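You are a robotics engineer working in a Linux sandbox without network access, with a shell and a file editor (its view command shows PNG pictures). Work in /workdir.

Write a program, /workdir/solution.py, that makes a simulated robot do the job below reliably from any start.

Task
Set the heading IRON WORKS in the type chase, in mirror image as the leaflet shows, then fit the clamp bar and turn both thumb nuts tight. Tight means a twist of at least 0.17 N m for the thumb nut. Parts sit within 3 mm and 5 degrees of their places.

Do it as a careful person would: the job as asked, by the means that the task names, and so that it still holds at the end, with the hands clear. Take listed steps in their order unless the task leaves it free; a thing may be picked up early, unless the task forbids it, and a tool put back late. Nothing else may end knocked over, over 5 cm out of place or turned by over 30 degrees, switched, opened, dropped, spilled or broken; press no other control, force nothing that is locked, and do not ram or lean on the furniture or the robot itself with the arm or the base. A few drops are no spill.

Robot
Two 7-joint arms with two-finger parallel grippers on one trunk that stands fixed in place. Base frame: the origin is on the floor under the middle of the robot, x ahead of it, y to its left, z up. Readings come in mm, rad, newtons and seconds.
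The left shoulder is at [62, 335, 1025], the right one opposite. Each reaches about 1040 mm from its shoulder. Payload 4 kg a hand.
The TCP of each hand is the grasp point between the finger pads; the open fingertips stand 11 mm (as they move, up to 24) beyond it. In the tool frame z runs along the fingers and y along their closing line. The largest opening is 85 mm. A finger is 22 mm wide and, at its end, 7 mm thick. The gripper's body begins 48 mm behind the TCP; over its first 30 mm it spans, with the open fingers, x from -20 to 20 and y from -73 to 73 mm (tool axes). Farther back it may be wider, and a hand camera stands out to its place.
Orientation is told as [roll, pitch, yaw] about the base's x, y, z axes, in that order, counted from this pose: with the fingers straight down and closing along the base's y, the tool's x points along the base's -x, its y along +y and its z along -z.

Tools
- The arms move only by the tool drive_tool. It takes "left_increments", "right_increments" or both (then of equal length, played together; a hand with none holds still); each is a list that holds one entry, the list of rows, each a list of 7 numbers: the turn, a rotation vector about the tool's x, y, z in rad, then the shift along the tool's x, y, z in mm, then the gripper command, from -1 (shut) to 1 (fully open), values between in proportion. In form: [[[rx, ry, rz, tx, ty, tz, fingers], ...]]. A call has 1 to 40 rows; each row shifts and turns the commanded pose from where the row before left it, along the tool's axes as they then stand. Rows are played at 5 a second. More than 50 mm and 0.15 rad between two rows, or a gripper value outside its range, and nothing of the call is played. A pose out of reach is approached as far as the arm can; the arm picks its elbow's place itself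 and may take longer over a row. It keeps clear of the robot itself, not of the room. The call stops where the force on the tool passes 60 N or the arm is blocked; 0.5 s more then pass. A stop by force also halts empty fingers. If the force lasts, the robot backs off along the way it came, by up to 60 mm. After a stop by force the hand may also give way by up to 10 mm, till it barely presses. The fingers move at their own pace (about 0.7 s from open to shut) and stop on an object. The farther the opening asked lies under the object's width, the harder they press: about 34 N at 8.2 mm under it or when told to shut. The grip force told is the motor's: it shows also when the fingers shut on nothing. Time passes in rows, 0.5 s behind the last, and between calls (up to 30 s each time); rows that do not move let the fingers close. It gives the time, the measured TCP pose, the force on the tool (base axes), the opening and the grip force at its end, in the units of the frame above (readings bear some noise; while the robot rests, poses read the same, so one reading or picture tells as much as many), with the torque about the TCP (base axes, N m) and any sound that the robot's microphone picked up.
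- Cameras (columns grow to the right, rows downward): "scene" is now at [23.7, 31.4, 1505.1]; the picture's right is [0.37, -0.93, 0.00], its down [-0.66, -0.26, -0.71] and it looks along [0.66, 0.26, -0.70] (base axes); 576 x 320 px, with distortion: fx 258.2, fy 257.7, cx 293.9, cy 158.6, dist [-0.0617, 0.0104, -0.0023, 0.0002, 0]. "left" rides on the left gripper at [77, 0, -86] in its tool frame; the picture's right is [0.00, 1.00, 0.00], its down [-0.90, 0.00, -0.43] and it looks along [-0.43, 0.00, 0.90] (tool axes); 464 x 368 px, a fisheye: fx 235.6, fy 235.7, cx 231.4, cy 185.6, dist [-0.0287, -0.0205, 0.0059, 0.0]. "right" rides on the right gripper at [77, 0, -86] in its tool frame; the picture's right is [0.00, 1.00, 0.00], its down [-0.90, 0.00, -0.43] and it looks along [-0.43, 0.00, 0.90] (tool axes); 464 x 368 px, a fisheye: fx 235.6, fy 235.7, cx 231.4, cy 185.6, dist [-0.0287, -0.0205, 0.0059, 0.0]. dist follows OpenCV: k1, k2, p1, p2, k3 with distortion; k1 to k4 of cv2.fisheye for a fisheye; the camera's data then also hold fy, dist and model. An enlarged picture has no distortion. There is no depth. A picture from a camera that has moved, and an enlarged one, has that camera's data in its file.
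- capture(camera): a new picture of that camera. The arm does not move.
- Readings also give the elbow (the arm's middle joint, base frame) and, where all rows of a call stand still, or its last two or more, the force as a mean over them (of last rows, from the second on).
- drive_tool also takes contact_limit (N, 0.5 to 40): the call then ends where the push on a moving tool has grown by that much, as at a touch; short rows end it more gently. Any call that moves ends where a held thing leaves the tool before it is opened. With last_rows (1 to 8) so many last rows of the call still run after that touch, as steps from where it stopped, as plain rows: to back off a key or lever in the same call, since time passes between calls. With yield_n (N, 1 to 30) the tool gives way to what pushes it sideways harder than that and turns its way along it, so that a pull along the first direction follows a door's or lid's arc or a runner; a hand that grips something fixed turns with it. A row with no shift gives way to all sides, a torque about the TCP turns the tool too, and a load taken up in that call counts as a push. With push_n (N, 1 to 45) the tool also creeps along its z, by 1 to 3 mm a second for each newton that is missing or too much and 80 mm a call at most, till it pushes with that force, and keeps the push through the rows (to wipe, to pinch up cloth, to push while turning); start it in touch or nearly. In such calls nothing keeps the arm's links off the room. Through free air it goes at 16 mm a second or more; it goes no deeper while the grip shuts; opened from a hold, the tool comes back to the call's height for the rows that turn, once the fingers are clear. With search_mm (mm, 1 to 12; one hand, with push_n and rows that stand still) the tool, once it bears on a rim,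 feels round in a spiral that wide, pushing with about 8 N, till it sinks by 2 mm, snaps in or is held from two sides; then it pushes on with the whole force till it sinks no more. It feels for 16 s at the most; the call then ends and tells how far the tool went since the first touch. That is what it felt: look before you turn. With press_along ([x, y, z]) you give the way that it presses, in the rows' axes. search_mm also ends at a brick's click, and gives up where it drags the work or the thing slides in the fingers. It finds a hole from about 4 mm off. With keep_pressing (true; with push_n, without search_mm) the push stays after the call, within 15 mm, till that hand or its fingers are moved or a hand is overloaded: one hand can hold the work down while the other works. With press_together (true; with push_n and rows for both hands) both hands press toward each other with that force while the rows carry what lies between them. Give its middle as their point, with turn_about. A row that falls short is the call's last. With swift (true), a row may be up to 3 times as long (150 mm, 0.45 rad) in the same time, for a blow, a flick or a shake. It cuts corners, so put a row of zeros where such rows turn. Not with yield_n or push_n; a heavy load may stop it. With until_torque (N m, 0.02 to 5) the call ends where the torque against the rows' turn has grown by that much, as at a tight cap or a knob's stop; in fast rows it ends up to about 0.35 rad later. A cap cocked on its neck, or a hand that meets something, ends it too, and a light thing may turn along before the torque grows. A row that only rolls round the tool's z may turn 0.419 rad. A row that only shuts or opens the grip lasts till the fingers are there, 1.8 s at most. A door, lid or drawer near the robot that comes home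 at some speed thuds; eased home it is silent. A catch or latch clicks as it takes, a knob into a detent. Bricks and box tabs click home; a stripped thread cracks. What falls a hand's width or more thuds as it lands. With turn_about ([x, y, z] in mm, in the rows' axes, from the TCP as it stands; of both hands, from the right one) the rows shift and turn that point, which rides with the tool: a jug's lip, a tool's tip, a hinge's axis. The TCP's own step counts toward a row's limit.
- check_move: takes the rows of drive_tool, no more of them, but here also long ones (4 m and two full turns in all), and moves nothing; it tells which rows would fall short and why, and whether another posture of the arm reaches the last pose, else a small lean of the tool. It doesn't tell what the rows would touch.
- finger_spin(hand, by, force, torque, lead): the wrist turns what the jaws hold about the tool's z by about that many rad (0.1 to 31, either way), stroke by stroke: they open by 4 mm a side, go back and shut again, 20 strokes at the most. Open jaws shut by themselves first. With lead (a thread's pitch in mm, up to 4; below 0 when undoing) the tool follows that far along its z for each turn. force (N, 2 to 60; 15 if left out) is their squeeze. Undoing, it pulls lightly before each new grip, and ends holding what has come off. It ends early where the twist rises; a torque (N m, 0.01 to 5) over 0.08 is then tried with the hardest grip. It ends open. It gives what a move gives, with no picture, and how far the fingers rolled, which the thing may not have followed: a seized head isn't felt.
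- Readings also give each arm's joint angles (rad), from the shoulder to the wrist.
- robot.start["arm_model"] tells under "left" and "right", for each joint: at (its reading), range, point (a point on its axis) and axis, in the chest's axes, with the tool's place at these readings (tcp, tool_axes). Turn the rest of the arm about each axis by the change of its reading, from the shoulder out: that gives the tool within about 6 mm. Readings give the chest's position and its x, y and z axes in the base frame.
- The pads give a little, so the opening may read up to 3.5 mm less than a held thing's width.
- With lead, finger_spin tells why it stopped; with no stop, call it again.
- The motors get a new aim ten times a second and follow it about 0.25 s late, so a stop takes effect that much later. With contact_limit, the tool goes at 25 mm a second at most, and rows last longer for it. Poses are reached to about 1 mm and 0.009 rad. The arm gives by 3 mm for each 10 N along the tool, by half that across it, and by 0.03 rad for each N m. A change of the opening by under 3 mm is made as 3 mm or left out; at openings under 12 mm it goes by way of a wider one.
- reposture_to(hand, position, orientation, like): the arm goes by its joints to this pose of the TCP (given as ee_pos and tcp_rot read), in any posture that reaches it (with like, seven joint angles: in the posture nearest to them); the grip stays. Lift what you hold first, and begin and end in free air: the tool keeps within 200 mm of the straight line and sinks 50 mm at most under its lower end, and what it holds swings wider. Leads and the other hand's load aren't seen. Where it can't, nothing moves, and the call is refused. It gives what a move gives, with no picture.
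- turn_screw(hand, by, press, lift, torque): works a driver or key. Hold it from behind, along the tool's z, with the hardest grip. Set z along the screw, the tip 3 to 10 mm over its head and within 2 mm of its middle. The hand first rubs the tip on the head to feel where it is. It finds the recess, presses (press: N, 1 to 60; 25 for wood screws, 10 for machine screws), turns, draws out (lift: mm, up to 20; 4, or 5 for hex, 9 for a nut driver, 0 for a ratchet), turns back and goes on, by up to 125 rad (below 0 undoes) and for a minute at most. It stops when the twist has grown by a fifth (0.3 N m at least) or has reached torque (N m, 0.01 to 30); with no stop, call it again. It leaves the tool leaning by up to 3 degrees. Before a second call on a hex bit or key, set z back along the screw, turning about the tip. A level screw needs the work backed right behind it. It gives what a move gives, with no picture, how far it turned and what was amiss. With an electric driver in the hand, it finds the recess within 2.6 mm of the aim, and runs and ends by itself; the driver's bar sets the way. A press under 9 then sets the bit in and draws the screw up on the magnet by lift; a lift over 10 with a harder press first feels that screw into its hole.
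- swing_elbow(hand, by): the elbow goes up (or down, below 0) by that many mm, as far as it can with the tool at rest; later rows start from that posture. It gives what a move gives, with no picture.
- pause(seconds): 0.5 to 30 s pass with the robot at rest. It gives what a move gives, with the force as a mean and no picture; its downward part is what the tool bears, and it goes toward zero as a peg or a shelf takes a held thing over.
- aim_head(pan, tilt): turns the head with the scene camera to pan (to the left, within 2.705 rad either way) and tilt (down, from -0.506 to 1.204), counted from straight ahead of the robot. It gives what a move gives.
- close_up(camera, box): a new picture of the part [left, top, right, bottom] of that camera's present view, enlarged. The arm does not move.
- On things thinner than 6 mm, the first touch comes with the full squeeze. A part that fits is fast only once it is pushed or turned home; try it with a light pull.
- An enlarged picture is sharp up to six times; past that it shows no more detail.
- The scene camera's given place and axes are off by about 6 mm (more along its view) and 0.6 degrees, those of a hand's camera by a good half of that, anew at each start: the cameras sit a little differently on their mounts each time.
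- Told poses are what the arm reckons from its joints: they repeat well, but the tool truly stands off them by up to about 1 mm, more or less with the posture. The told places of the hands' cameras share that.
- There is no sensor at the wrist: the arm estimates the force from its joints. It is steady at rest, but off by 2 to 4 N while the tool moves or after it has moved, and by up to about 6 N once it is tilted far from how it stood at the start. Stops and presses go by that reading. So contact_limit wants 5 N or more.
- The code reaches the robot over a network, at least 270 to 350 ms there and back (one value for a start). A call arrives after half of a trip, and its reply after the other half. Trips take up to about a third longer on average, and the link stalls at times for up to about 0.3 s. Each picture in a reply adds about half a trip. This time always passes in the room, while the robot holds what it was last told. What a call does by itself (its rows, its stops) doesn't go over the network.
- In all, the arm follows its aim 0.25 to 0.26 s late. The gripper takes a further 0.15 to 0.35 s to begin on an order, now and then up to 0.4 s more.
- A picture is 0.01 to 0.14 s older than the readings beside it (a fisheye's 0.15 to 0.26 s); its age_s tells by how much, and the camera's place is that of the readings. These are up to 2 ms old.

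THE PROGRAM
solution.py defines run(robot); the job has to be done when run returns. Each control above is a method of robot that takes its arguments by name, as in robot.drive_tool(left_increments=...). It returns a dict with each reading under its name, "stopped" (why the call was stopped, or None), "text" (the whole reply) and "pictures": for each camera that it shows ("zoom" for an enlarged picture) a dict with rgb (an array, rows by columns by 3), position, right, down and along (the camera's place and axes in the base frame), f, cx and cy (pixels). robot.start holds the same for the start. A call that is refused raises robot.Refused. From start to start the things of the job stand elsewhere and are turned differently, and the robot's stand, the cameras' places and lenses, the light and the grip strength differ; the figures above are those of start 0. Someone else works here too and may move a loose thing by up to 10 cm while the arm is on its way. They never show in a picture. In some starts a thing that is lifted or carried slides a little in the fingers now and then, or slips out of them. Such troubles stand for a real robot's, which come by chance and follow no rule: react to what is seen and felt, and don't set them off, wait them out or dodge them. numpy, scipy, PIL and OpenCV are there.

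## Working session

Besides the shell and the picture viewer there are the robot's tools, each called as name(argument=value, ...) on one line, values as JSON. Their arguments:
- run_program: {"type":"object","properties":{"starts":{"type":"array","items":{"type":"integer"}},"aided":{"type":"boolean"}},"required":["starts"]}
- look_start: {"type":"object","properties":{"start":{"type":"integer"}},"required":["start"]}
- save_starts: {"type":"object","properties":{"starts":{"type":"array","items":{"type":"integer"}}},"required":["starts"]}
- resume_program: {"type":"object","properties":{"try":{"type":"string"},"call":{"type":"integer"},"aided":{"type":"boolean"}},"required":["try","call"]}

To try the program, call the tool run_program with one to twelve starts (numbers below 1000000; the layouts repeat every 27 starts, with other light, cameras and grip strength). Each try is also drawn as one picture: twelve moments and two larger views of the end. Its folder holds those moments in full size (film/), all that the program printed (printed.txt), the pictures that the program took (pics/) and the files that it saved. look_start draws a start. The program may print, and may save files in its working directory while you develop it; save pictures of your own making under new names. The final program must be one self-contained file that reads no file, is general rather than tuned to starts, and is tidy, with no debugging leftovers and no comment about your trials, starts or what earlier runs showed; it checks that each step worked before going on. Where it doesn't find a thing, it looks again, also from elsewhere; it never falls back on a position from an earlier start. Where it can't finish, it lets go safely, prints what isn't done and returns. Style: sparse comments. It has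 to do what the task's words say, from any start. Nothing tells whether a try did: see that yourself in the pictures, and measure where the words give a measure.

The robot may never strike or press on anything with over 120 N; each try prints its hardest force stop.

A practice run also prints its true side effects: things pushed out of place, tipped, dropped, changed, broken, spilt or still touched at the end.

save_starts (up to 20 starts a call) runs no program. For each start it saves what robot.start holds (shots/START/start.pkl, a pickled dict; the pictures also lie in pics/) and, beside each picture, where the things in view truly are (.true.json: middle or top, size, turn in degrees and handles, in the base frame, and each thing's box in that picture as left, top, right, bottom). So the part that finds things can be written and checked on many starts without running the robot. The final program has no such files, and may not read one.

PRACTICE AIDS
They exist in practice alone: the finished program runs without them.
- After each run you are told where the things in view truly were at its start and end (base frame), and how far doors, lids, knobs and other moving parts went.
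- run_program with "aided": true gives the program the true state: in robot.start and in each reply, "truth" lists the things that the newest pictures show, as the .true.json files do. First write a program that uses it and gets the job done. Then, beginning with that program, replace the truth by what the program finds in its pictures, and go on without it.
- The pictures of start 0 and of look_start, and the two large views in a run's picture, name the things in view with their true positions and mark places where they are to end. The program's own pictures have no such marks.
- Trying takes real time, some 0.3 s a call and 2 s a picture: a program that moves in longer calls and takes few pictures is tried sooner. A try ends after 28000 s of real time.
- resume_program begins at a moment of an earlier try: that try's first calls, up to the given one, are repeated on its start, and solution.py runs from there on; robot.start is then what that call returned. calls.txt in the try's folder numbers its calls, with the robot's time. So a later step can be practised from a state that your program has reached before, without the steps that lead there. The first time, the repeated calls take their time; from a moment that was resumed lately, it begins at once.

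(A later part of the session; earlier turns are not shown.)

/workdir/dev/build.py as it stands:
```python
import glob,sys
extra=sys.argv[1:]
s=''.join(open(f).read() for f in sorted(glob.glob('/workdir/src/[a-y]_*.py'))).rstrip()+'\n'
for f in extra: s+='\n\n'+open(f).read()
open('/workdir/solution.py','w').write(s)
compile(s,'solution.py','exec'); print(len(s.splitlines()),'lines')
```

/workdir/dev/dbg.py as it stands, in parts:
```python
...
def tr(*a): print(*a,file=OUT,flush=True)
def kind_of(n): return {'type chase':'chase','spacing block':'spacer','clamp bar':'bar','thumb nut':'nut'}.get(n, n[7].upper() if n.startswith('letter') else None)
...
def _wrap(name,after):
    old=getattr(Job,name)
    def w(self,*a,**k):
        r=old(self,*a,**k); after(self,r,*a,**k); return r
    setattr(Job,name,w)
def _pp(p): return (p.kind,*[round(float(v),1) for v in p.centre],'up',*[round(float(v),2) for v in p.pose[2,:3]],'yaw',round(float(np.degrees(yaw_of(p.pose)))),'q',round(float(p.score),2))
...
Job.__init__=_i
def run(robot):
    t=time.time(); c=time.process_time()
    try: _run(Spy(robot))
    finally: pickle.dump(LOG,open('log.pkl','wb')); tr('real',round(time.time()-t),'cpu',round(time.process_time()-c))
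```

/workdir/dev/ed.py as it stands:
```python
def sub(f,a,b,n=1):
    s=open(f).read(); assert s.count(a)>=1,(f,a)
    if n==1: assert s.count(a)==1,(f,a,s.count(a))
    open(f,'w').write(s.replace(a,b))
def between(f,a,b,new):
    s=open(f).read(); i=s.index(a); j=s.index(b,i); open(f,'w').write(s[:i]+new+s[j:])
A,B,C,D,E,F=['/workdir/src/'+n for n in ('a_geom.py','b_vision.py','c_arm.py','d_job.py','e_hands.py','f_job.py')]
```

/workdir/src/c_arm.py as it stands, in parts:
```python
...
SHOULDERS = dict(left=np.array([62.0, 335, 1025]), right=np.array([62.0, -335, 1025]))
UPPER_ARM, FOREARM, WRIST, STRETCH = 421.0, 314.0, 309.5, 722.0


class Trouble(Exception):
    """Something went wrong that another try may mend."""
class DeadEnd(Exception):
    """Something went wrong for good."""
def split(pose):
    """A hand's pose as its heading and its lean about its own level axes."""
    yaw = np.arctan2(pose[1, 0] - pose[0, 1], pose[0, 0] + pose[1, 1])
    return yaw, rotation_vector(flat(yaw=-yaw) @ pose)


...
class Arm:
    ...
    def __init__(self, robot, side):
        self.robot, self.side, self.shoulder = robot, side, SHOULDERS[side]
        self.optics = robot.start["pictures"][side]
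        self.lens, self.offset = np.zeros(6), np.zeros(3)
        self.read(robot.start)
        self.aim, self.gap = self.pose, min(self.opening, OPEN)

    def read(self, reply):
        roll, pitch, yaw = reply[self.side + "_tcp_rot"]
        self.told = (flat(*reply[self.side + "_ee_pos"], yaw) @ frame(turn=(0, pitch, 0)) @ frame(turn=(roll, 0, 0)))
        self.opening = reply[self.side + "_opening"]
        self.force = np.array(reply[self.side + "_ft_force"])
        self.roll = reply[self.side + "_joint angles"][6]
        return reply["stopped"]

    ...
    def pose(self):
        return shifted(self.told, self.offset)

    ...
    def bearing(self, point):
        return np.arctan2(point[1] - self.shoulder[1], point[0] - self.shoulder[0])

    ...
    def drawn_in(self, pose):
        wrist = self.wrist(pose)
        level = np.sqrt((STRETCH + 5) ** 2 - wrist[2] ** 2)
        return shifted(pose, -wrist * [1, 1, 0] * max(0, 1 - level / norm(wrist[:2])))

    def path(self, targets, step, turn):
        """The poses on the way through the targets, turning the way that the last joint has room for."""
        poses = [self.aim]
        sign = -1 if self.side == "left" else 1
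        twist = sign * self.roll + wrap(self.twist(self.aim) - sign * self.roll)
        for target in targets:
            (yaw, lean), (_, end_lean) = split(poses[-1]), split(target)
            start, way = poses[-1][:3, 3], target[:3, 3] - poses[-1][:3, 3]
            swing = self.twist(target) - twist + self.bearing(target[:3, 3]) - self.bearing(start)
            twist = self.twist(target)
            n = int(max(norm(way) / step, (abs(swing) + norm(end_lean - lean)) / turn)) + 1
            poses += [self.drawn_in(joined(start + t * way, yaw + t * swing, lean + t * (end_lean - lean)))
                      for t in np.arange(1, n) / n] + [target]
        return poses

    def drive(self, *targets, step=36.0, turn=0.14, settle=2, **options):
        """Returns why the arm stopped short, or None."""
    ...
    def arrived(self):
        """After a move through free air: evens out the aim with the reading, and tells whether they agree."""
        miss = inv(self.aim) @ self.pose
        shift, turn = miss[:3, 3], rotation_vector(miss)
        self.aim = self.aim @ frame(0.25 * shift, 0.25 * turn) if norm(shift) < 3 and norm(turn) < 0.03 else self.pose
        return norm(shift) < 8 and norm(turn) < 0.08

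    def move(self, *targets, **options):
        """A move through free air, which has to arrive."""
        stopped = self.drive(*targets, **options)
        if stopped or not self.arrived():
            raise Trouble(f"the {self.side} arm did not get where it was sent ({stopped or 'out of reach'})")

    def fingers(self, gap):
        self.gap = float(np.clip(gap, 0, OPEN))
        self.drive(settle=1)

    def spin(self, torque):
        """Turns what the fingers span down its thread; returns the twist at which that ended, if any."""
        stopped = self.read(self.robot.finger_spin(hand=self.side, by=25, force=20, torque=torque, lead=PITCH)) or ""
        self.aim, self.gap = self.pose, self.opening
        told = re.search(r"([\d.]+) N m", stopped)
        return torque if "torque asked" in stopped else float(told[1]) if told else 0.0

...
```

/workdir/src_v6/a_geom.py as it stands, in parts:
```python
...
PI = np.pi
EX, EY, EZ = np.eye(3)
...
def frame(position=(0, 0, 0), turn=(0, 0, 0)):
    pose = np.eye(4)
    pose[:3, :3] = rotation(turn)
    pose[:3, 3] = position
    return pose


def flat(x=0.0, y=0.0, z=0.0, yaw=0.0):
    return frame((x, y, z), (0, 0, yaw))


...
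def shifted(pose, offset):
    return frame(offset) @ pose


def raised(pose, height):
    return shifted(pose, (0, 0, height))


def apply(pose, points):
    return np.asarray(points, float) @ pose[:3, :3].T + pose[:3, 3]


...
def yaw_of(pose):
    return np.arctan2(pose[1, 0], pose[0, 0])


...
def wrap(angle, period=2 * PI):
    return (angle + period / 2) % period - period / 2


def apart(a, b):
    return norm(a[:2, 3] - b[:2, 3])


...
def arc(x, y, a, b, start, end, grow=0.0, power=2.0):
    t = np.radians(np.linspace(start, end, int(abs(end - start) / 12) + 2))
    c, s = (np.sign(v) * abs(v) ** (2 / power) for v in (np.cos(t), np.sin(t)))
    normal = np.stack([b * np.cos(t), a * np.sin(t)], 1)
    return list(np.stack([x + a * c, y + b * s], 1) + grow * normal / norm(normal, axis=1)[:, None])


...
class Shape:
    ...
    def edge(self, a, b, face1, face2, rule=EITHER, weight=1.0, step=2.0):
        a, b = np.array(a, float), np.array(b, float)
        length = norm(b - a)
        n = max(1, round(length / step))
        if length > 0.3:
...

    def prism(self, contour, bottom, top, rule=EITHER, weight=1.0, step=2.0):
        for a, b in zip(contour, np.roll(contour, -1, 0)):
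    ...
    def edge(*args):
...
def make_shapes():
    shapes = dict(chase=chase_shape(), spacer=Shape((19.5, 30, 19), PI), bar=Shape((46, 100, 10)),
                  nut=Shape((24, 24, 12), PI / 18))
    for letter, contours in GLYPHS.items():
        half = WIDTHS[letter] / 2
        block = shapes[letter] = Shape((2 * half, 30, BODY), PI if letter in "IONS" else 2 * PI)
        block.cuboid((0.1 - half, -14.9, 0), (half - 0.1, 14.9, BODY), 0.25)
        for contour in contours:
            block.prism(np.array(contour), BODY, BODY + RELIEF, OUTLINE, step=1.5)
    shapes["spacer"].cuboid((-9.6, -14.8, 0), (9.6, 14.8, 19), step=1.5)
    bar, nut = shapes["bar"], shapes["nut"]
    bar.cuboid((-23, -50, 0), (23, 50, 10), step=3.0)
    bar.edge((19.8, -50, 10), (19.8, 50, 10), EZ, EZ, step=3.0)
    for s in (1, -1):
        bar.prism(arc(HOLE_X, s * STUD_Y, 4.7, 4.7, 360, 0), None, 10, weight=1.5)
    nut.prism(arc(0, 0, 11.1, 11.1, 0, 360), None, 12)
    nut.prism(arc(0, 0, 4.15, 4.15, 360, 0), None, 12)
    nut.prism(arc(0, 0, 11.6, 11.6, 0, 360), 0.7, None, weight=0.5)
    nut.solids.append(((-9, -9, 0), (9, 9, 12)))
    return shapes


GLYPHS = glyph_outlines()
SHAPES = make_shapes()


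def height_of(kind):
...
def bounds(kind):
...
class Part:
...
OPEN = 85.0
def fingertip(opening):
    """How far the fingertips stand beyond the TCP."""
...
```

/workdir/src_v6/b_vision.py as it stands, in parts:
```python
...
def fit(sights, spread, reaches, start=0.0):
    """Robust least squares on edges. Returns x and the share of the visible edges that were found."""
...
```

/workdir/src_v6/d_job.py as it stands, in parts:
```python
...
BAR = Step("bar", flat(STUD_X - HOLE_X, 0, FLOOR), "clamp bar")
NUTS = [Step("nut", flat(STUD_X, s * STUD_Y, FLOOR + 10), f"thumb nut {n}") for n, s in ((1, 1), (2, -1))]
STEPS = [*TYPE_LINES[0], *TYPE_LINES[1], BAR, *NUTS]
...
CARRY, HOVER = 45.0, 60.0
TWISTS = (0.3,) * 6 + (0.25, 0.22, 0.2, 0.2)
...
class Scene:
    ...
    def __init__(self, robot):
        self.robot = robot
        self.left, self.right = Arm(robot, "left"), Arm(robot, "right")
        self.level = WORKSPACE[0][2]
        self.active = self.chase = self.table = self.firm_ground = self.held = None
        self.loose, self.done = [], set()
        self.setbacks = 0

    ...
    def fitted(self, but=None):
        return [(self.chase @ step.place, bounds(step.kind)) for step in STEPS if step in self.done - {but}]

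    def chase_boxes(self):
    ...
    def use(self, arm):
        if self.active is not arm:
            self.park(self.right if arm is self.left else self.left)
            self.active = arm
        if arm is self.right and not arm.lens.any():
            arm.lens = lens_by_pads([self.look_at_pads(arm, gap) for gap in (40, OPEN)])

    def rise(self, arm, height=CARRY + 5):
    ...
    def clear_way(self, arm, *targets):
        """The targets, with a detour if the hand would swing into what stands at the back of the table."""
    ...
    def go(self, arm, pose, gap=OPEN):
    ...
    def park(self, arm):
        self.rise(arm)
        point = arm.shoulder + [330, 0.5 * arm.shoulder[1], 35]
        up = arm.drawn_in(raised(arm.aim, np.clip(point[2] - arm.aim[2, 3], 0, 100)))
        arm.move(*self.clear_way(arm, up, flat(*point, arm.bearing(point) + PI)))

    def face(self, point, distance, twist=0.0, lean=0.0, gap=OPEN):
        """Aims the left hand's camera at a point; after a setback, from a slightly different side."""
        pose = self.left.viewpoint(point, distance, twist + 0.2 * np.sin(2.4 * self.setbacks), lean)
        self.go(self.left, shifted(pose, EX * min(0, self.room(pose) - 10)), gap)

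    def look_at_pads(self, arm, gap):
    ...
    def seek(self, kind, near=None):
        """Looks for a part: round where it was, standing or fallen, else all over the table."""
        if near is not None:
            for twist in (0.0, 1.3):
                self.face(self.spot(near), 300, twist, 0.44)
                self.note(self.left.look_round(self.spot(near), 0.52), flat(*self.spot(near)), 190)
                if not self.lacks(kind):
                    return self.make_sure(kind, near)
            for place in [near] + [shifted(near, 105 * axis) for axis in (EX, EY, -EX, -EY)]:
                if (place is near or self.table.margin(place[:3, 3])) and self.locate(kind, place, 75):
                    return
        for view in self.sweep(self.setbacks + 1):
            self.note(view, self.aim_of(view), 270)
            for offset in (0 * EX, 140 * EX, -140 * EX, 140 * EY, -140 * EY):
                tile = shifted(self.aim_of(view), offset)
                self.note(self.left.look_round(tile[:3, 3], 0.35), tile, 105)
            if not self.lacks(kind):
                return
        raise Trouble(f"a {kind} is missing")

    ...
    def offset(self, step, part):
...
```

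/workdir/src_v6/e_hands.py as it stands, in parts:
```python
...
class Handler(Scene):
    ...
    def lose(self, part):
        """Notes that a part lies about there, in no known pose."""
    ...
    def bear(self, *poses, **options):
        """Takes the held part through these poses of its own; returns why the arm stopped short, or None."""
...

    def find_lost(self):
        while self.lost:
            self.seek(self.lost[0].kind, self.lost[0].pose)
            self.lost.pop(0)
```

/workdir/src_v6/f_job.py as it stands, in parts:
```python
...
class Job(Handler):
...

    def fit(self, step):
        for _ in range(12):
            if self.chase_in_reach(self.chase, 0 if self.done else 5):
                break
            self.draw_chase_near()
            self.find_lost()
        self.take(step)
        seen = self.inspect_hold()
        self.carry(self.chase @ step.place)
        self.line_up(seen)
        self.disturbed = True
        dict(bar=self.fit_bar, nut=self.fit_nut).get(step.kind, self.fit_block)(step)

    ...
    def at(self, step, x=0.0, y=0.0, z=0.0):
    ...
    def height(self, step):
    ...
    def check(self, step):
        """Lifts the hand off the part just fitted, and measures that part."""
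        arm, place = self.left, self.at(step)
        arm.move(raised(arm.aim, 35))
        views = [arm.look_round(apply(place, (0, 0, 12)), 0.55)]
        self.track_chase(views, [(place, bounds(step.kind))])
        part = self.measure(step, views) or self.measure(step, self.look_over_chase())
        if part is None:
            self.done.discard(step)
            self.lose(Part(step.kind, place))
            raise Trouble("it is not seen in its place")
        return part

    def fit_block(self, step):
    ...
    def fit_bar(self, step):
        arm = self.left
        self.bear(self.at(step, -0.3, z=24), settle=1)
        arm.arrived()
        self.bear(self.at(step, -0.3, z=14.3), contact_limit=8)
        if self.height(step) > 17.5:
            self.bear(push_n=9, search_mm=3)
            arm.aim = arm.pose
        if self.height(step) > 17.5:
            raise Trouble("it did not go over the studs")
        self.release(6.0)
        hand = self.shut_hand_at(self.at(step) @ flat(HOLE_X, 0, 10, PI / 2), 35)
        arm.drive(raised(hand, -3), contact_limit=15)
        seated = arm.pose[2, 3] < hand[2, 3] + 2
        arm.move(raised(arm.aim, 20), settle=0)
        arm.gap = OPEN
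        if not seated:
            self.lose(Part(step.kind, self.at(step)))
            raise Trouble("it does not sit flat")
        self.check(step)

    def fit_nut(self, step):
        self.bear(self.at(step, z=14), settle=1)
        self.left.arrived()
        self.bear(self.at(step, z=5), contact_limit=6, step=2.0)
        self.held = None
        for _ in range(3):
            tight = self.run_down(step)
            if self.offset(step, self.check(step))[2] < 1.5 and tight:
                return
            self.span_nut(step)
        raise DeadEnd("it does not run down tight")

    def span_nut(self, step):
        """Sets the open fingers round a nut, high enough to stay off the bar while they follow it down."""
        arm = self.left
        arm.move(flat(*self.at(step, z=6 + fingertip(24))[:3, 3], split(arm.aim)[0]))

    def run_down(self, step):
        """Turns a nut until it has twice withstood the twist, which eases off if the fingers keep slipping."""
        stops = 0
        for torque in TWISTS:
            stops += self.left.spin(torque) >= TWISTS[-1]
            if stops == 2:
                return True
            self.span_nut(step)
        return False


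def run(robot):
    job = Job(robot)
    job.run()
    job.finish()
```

```bash
cd /workdir && python - <<'EOF'
import sys; sys.path.insert(0,'/workdir/dev')
from ed import *
sub(A,'''    nut.prism(arc(0, 0, 11.1, 11.1, 0, 360), None, 12)
    nut.prism(arc(0, 0, 4.15, 4.15, 360, 0), None, 12)
''','''    for rim in (arc(0, 0, 11.1, 11.1, 0, 360), arc(0, 0, 4.15, 4.15, 360, 0)):
        nut.prism(rim, None, 12)
        for a, b in itertools.pairwise(rim):
            nut.edge((*a, 0), (*b, 0), -EZ, -EZ)
''')
sub(A,'''SHAPES = make_shapes()
''','''SHAPES = make_shapes()
NUT_OVER = frame((0, 0, 12), (PI, 0, 0))
''')
# arm
sub(C,'''UPPER_ARM, FOREARM, WRIST, STRETCH = 421.0, 314.0, 309.5, 722.0
''','''UPPER_ARM, FOREARM, WRIST, STRETCH = 421.0, 314.0, 309.5, 722.0
USUAL_POSTURE = [-0.45, 0.16, 0.0, 1.64, 0.0, 1.34, 0.0]
''')
sub(C,'''        self.aim, self.gap = self.pose, min(self.opening, OPEN)
''','''        self.aim, self.gap = self.pose, min(self.opening, OPEN)
        self.strained = min(self.joints[[1, 5]]) < 0 or max(abs(self.joints[[0, 2, 4]])) > PI / 2
''')
sub(C,'''        self.force = np.array(reply[self.side + "_ft_force"])
        self.roll = reply[self.side + "_joint angles"][6]
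''','''        self.joints = np.array(reply[self.side + "_joint angles"])
''')
sub(C,'''        sign = -1 if self.side == "left" else 1
        twist = sign * self.roll + wrap(self.twist(self.aim) - sign * self.roll)
''','''        roll = self.joints[6] * (-1 if self.side == "left" else 1)
        twist = roll + wrap(self.twist(self.aim) - roll)
''')
sub(C,'''        return norm(shift) < 8 and norm(turn) < 0.08
''','''        there = norm(shift) < 8 and norm(turn) < 0.08
        self.strained |= not there
        return there
''')
sub(C,'''    def fingers(self, gap):''','''    def unwind(self, pose):
        """Goes by the joints to an upright pose, in the usual posture."""
        self.strained = False
        self.read(self.robot.reposture_to(hand=self.side, position=(pose[:3, 3] - self.offset).tolist(),
                                          orientation=[0.0, 0.0, float(yaw_of(pose))], like=USUAL_POSTURE))
        self.aim = self.pose

    def fingers(self, gap):''')
# scene
sub(D,'''        self.active = self.chase = self.table = self.firm_ground = self.held = None
''','''        self.active = self.chase = self.table = self.firm_ground = self.held = self.on_thread = None
''')
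sub(D,'''        return [(self.chase @ step.place, bounds(step.kind)) for step in STEPS if step in self.done - {but}]
''','''        steps = (self.done | {self.on_thread}) - {but}
        return [(self.chase @ step.place, bounds(step.kind)) for step in STEPS if step in steps]
''')
sub(D,'''            self.active = arm
''','''            self.active = arm
        if arm.strained and not self.held:
            self.park(arm)
''')
between(D,'''        up = arm.drawn_in(raised(arm.aim, np.clip(point[2]''','''    def face(''','''        up = arm.drawn_in(raised(arm.aim, np.clip(point[2] - arm.aim[2, 3], 0, 100)))
        rest = flat(*point, arm.bearing(point) + PI)
        if arm.drive(*self.clear_way(arm, up, rest)):
            raise Trouble(f"the {arm.side} arm met something on its way back")
        if not arm.arrived() or arm.strained:
            arm.unwind(rest)

''')
sub(D,'''            for place in [near] + [shifted(near, 105 * axis) for axis in (EX, EY, -EX, -EY)]:
''','''            ring = 1 + max(0, self.setbacks - 1) % 4
            ways = [apply(flat(yaw=turn), 105 * ring * EX) for turn in np.arange(6 * ring) * PI / (3 * ring)]
            for place in [near] + [shifted(near, way) for way in ways]:
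''')
sub(D,'''"""Looks for a part: round where it was, standing or fallen, else all over the table."""''','''"""Looks for a part: round where it was, standing or fallen, wider each time; else all over the table."""''')
between(E,'''    def find_lost(self):''','''            self.lost.pop(0)''','''    def find_lost(self):
        while self.lost:
            self.seek(self.lost[0].kind, self.lost[0].pose)
''')
sub(E,'''            self.lost.pop(0)
''','''            before = self.lost.pop(0)
            for part in self.loose:
                # A nut looks the same from both sides, so it counts as facing the way that it did.
                if (part.kind == before.kind == "nut" and apart(part.pose, before.pose) < 35
                        and part.pose[:3, 2] @ before.pose[:3, 2] < -0.5):
                    part.pose = part.pose @ NUT_OVER
''')
sub(F,'''    def fit(self, step):
        for _ in range(12):''','''    def fit(self, step):
        if step is self.on_thread:
            self.go(self.left, raised(self.hand_at_nut(step), HOVER), 36)
            return self.tighten(step)
        for _ in range(12):''')
between(F,'''    def fit_nut(self, step):''','''def run(robot):''','''    def fit_nut(self, step):
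        arm, nut = self.left, self.held
        self.bear(self.at(step, z=14), settle=1)
        arm.arrived()
        self.bear(self.at(step, z=1.5), contact_limit=6, step=2.0)
        if self.height(step) > 8.6:
            self.bear(push_n=8, search_mm=4)
            arm.aim = arm.pose
        if self.height(step) < 4:
            nut.pose, self.grasp.grip = nut.pose @ NUT_OVER, NUT_OVER @ self.grasp.grip
            raise Trouble("it slides over the thread, so it is upside down")
        self.held, self.on_thread = None, step
        self.tighten(step)

    def hand_at_nut(self, step):
        """The fingers round a nut, high enough to stay off the bar while they follow it down."""
        point = self.at(step, z=6 + fingertip(24))[:3, 3]
        return flat(*point, self.left.bearing(point) + PI)

    def tighten(self, step):
        for _ in range(3):
            tight = self.run_down(step)
            if self.offset(step, self.check(step))[2] < 1.5 and tight:
                return
        raise DeadEnd("it does not run down tight")

    def run_down(self, step):
        """Turns a nut until it has twice withstood the twist, which eases off if the fingers keep slipping."""
        arm, stops = self.left, 0
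        if arm.opening > 30:
            arm.move(self.hand_at_nut(step))
        for torque in TWISTS:
            stops += arm.spin(torque) >= TWISTS[-1]
            if arm.opening < 28:
                self.give_up(step)
                raise Trouble("it has come off its stud")
            arm.move(self.hand_at_nut(step))
            if stops == 2:
                return True
        return False


''')
sub(F,'''            self.done.discard(step)
            self.lose(Part(step.kind, place))
            raise Trouble("it is not seen in its place")
        return part
''','''            self.miss(step)
            raise Trouble("it is not seen in its place")
        return part

    def miss(self, step):
        """Notes that a step's part is not in its place, but somewhere near."""
        self.done.discard(step)
        self.on_thread = None
        self.lose(Part(step.kind, self.at(step)))
''')
sub(F,'self.give_up(step)','self.miss(step)')
sub(F,'''            self.lose(Part(step.kind, self.at(step)))
            raise Trouble("it does not sit flat")''','''            self.miss(step)
            raise Trouble("it does not sit flat")''')
EOF
grep -n "\.force\|\.roll" src/*.py dev/dbg.py; awk 'length>120{print FILENAME": "FNR}' src/*.py; python dev/build.py
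```

```text
src/a_geom.py:149:        for a, b in zip(contour, np.roll(contour, -1, 0)):
2126 lines
```

```bash
cd /workdir && python - <<'EOF'
import sys; sys.path.insert(0,'/workdir/dev')
from ed import *
sub(F,'''            self.go(self.left, raised(self.hand_at_nut(step), HOVER), 36)
            return self.tighten(step)
''','''            self.go(self.left, raised(self.hand_at_nut(step), HOVER), 36)
            self.left.move(self.hand_at_nut(step))
            return self.tighten(step)
''')
sub(F,'''                return
        raise DeadEnd("it does not run down tight")''','''                return
            self.left.move(self.hand_at_nut(step))
        raise DeadEnd("it does not run down tight")''')
sub(F,'''        if arm.opening > 30:
            arm.move(self.hand_at_nut(step))
''','')
EOF
grep -n "def silhouette_templates" -B1 -A22 src/b_vision.py
cat > dev/nuttest.py <<'EOF'
STEPS[:] = [BAR, *NUTS]
def _truth(j):
    r=j.robot.capture(camera='scene'); r2=j.robot.capture(camera='left'); T={}
    for t in (r.get('truth') or [])+(r2.get('truth') or []):
        if kind_of(t['name'])=='nut': T[tuple(t['centre'])]=(t['centre'],t['yaw'],'tilt',t['tilt'])
    tr('TRUTH',list(T.values()))
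_wrap('put_down',lambda j,r,p:_truth(j))
_wrap('find_lost',lambda j,r:tr('NUTS',[_pp(p) for p in j.loose if p.kind=='nut']))
_wrap('pick',lambda j,r,p,g:tr('PICKED',_pp(p),g.arm.side,g.width,split(p.pose@g.grip)[1]))
# pretend the first nut is upside down, so that it is turned over and then truly is
_fn=Job.fit_nut; _k=[0]
def _f(self,step):
    _k[0]+=1
    if _k[0]==1:
        self.held.pose,self.grasp.grip=self.held.pose@NUT_OVER,NUT_OVER@self.grasp.grip
        raise Trouble('pretend')
    if _k[0]==2: self.chase=self.chase@flat(1.5,2.0)
    try: _fn(self,step)
    finally: _truth(self)
Job.fit_nut=_f
EOF
python dev/build.py dev/dbg.py dev/nuttest.py
```

```text
265-
266:def silhouette_templates(kind, slant, step):
267-    """slant: how far the foot of a part appears from its top, per mm of height."""
268-    size = SHAPES[kind].size
269-    half = step * np.ceil((norm(size[:2]) / 2 + norm(slant) * size[2] + 5 * step) / step)
270-    if kind == "nut":
271-        ring = draw([arc(0, 0, 11.2, 11.2, 0, 360), arc(0, 0, 4.2, 4.2, 360, 0)], 0, half)
272-        return Templates([(kind, 0)], [ring], [draw([footprint(kind, 4)], 0, half)])
273-    turns = np.arange(0, PI, PI / (36 if kind == "spacer" else 60))
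274-    patterns, weights = [], []
275-    for yaw in turns:
276-        top = footprint(kind) @ rotation((0, 0, yaw))[:2, :2].T
277-        hull = cv2.convexHull(np.vstack([top, top + slant * size[2]]).astype(np.float32))[:, 0]
278-        patterns.append(draw([hull], 0, half, step))
279-        weights.append(cv2.dilate(patterns[-1], cv2.getStructuringElement(cv2.MORPH_ELLIPSE, (11, 11))))
280-        if kind == "chase":
281-            weights[-1] -= draw([footprint(kind, -14)], yaw, half, step)
282-    return Templates([(kind, yaw) for yaw in turns], patterns, weights, step)
283-
284-
285-LETTERS = letter_templates()
286-# kind: feature, map step, least correlation, least contrast
287-LOOKS = dict(spacer=("red", 1.0, 0.6, 0.3), nut=("yellow", 1.0, 0.55, 0.25), bar=("cold", 2.0, 0.65, 0.4),
288-             chase=("cold", 4.0, 0.7, 0.5), letter=("ink", 1.0, 0.62, 0.2))
2200 lines
```

run_program(starts=[201,206], aided=true)

```text
start 201: the program ran to its end; ended at 1516 s after 395 calls; force stops 0; side effects: none; picture: runs/042_start201/film.png
truly, at the start (base frame, mm): type chase middle [725.0, 237.0, 755.0], turned -21.0 degrees; spacing block middle [634.0, 23.0, 749.0], turned -2.0 degrees; letter i block middle [549.0, 367.0, 752.0], turned 163.0 degrees; letter r block middle [572.0, 196.0, 752.0], turned 147.0 degrees; letter o block middle [685.0, -183.0, 752.0], turned -105.0 degrees; letter n block middle [707.0, 422.0, 752.0], turned -161.0 degrees; spacing block middle [724.0, 367.0, 749.0], turned 178.0 degrees; letter w block middle [619.0, -138.0, 752.0], turned 174.0 degrees; letter o block middle [512.0, 230.0, 752.0], turned -130.0 degrees; letter r block middle [701.0, 79.0, 752.0], turned -162.0 degrees; letter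 k block middle [581.0, -5.0, 752.0], turned -24.0 degrees; letter s block middle [734.0, 641.0, 752.0], turned 166.0 degrees; clamp bar middle [726.0, -58.0, 745.0], turned 33.0 degrees; thumb nut middle [642.0, 112.0, 746.0], turned 149.0 degrees; thumb nut middle [813.0, -103.0, 746.0], turned 143.0 degrees
truly, at the end (base frame, mm): type chase middle [725.0, 237.0, 755.0], turned -21.0 degrees; spacing block middle [634.0, 23.0, 749.0], turned -2.0 degrees; letter i block middle [549.0, 367.0, 752.0], turned 163.0 degrees; letter r block middle [572.0, 196.0, 752.0], turned 147.0 degrees; letter o block middle [685.0, -183.0, 752.0], turned -105.0 degrees; letter n block middle [707.0, 422.0, 752.0], turned -161.0 degrees; spacing block middle [724.0, 367.0, 749.0], turned 178.0 degrees; letter w block middle [619.0, -138.0, 752.0], turned 174.0 degrees; letter o block middle [512.0, 230.0, 752.0], turned -130.0 degrees; letter r block middle [701.0, 79.0, 752.0], turned -162.0 degrees; letter k block middle [581.0, -5.0, 752.0], turned -24.0 degrees; letter s block middle [734.0, 641.0, 752.0], turned 166.0 degrees; clamp bar middle [664.0, 261.0, 755.0], turned -21.0 degrees; thumb nut middle [645.0, 235.0, 766.0], turned -42.0 degrees; thumb nut middle [667.0, 291.0, 766.0], turned -108.0 degrees; chalk pack middle [670.0, -515.0, 750.0], turned 0.0 degrees
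thumb nut 1: pretend; trying again
thumb nut 1: it slides over the thread, so it is upside down; trying again
thumb nut 1: it slides over the thread, so it is upside down; trying again
thumb nut 2: it slides over the thread, so it is upside down; trying again
All is set and tight.

start 206: the program ran to its end; ended at 987 s after 242 calls; force stops 0; side effects: none; picture: runs/042_start206/film.png
truly, at the start (base frame, mm): type chase middle [736.0, 137.0, 755.0], turned -75.0 degrees; spacing block middle [777.0, -23.0, 749.0], turned 88.0 degrees; letter i block middle [711.0, 343.0, 752.0], turned 77.0 degrees; letter r block middle [696.0, 492.0, 752.0], turned 0.0 degrees; letter o block middle [705.0, -43.0, 752.0], turned 157.0 degrees; letter n block middle [710.0, 651.0, 752.0], turned 58.0 degrees; spacing block middle [540.0, 203.0, 749.0], turned -170.0 degrees; letter w block middle [573.0, -30.0, 752.0], turned -167.0 degrees; letter o block middle [560.0, 630.0, 752.0], turned 160.0 degrees; letter r block middle [544.0, 484.0, 752.0], turned 134.0 degrees; letter k block middle [603.0, 158.0, 752.0], turned -11.0 degrees; letter s block middle [649.0, 416.0, 752.0], turned -32.0 degrees; clamp bar middle [770.0, -115.0, 745.0], turned -10.0 degrees; thumb nut middle [556.0, 112.0, 746.0], turned 91.0 degrees; thumb nut middle [601.0, 103.0, 746.0], turned 16.0 degrees; chalk pack middle [670.0, -515.0, 750.0], turned 0.0 degrees
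truly, at the end (base frame, mm): type chase middle [737.0, 137.0, 755.0], turned -75.0 degrees; spacing block middle [777.0, -23.0, 749.0], turned 88.0 degrees; letter i block middle [711.0, 343.0, 752.0], turned 77.0 degrees; letter r block middle [696.0, 492.0, 752.0], turned 0.0 degrees; letter o block middle [705.0, -43.0, 752.0], turned 157.0 degrees; letter n block middle [710.0, 651.0, 752.0], turned 58.0 degrees; spacing block middle [540.0, 203.0, 749.0], turned -170.0 degrees; letter w block middle [573.0, -30.0, 752.0], turned -167.0 degrees; letter o block middle [560.0, 630.0, 752.0], turned 160.0 degrees; letter r block middle [544.0, 484.0, 752.0], turned 134.0 degrees; letter k block middle [603.0, 158.0, 752.0], turned -11.0 degrees; letter s block middle [649.0, 416.0, 752.0], turned -32.0 degrees; clamp bar middle [721.0, 201.0, 755.0], turned -75.0 degrees; thumb nut middle [689.0, 201.0, 766.0], turned 119.0 degrees; thumb nut middle [747.0, 216.0, 766.0], turned -69.0 degrees; chalk pack middle [670.0, -515.0, 750.0], turned 0.0 degrees
thumb nut 1: pretend; trying again
thumb nut 2: it slides over the thread, so it is upside down; trying again
All is set and tight.
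```

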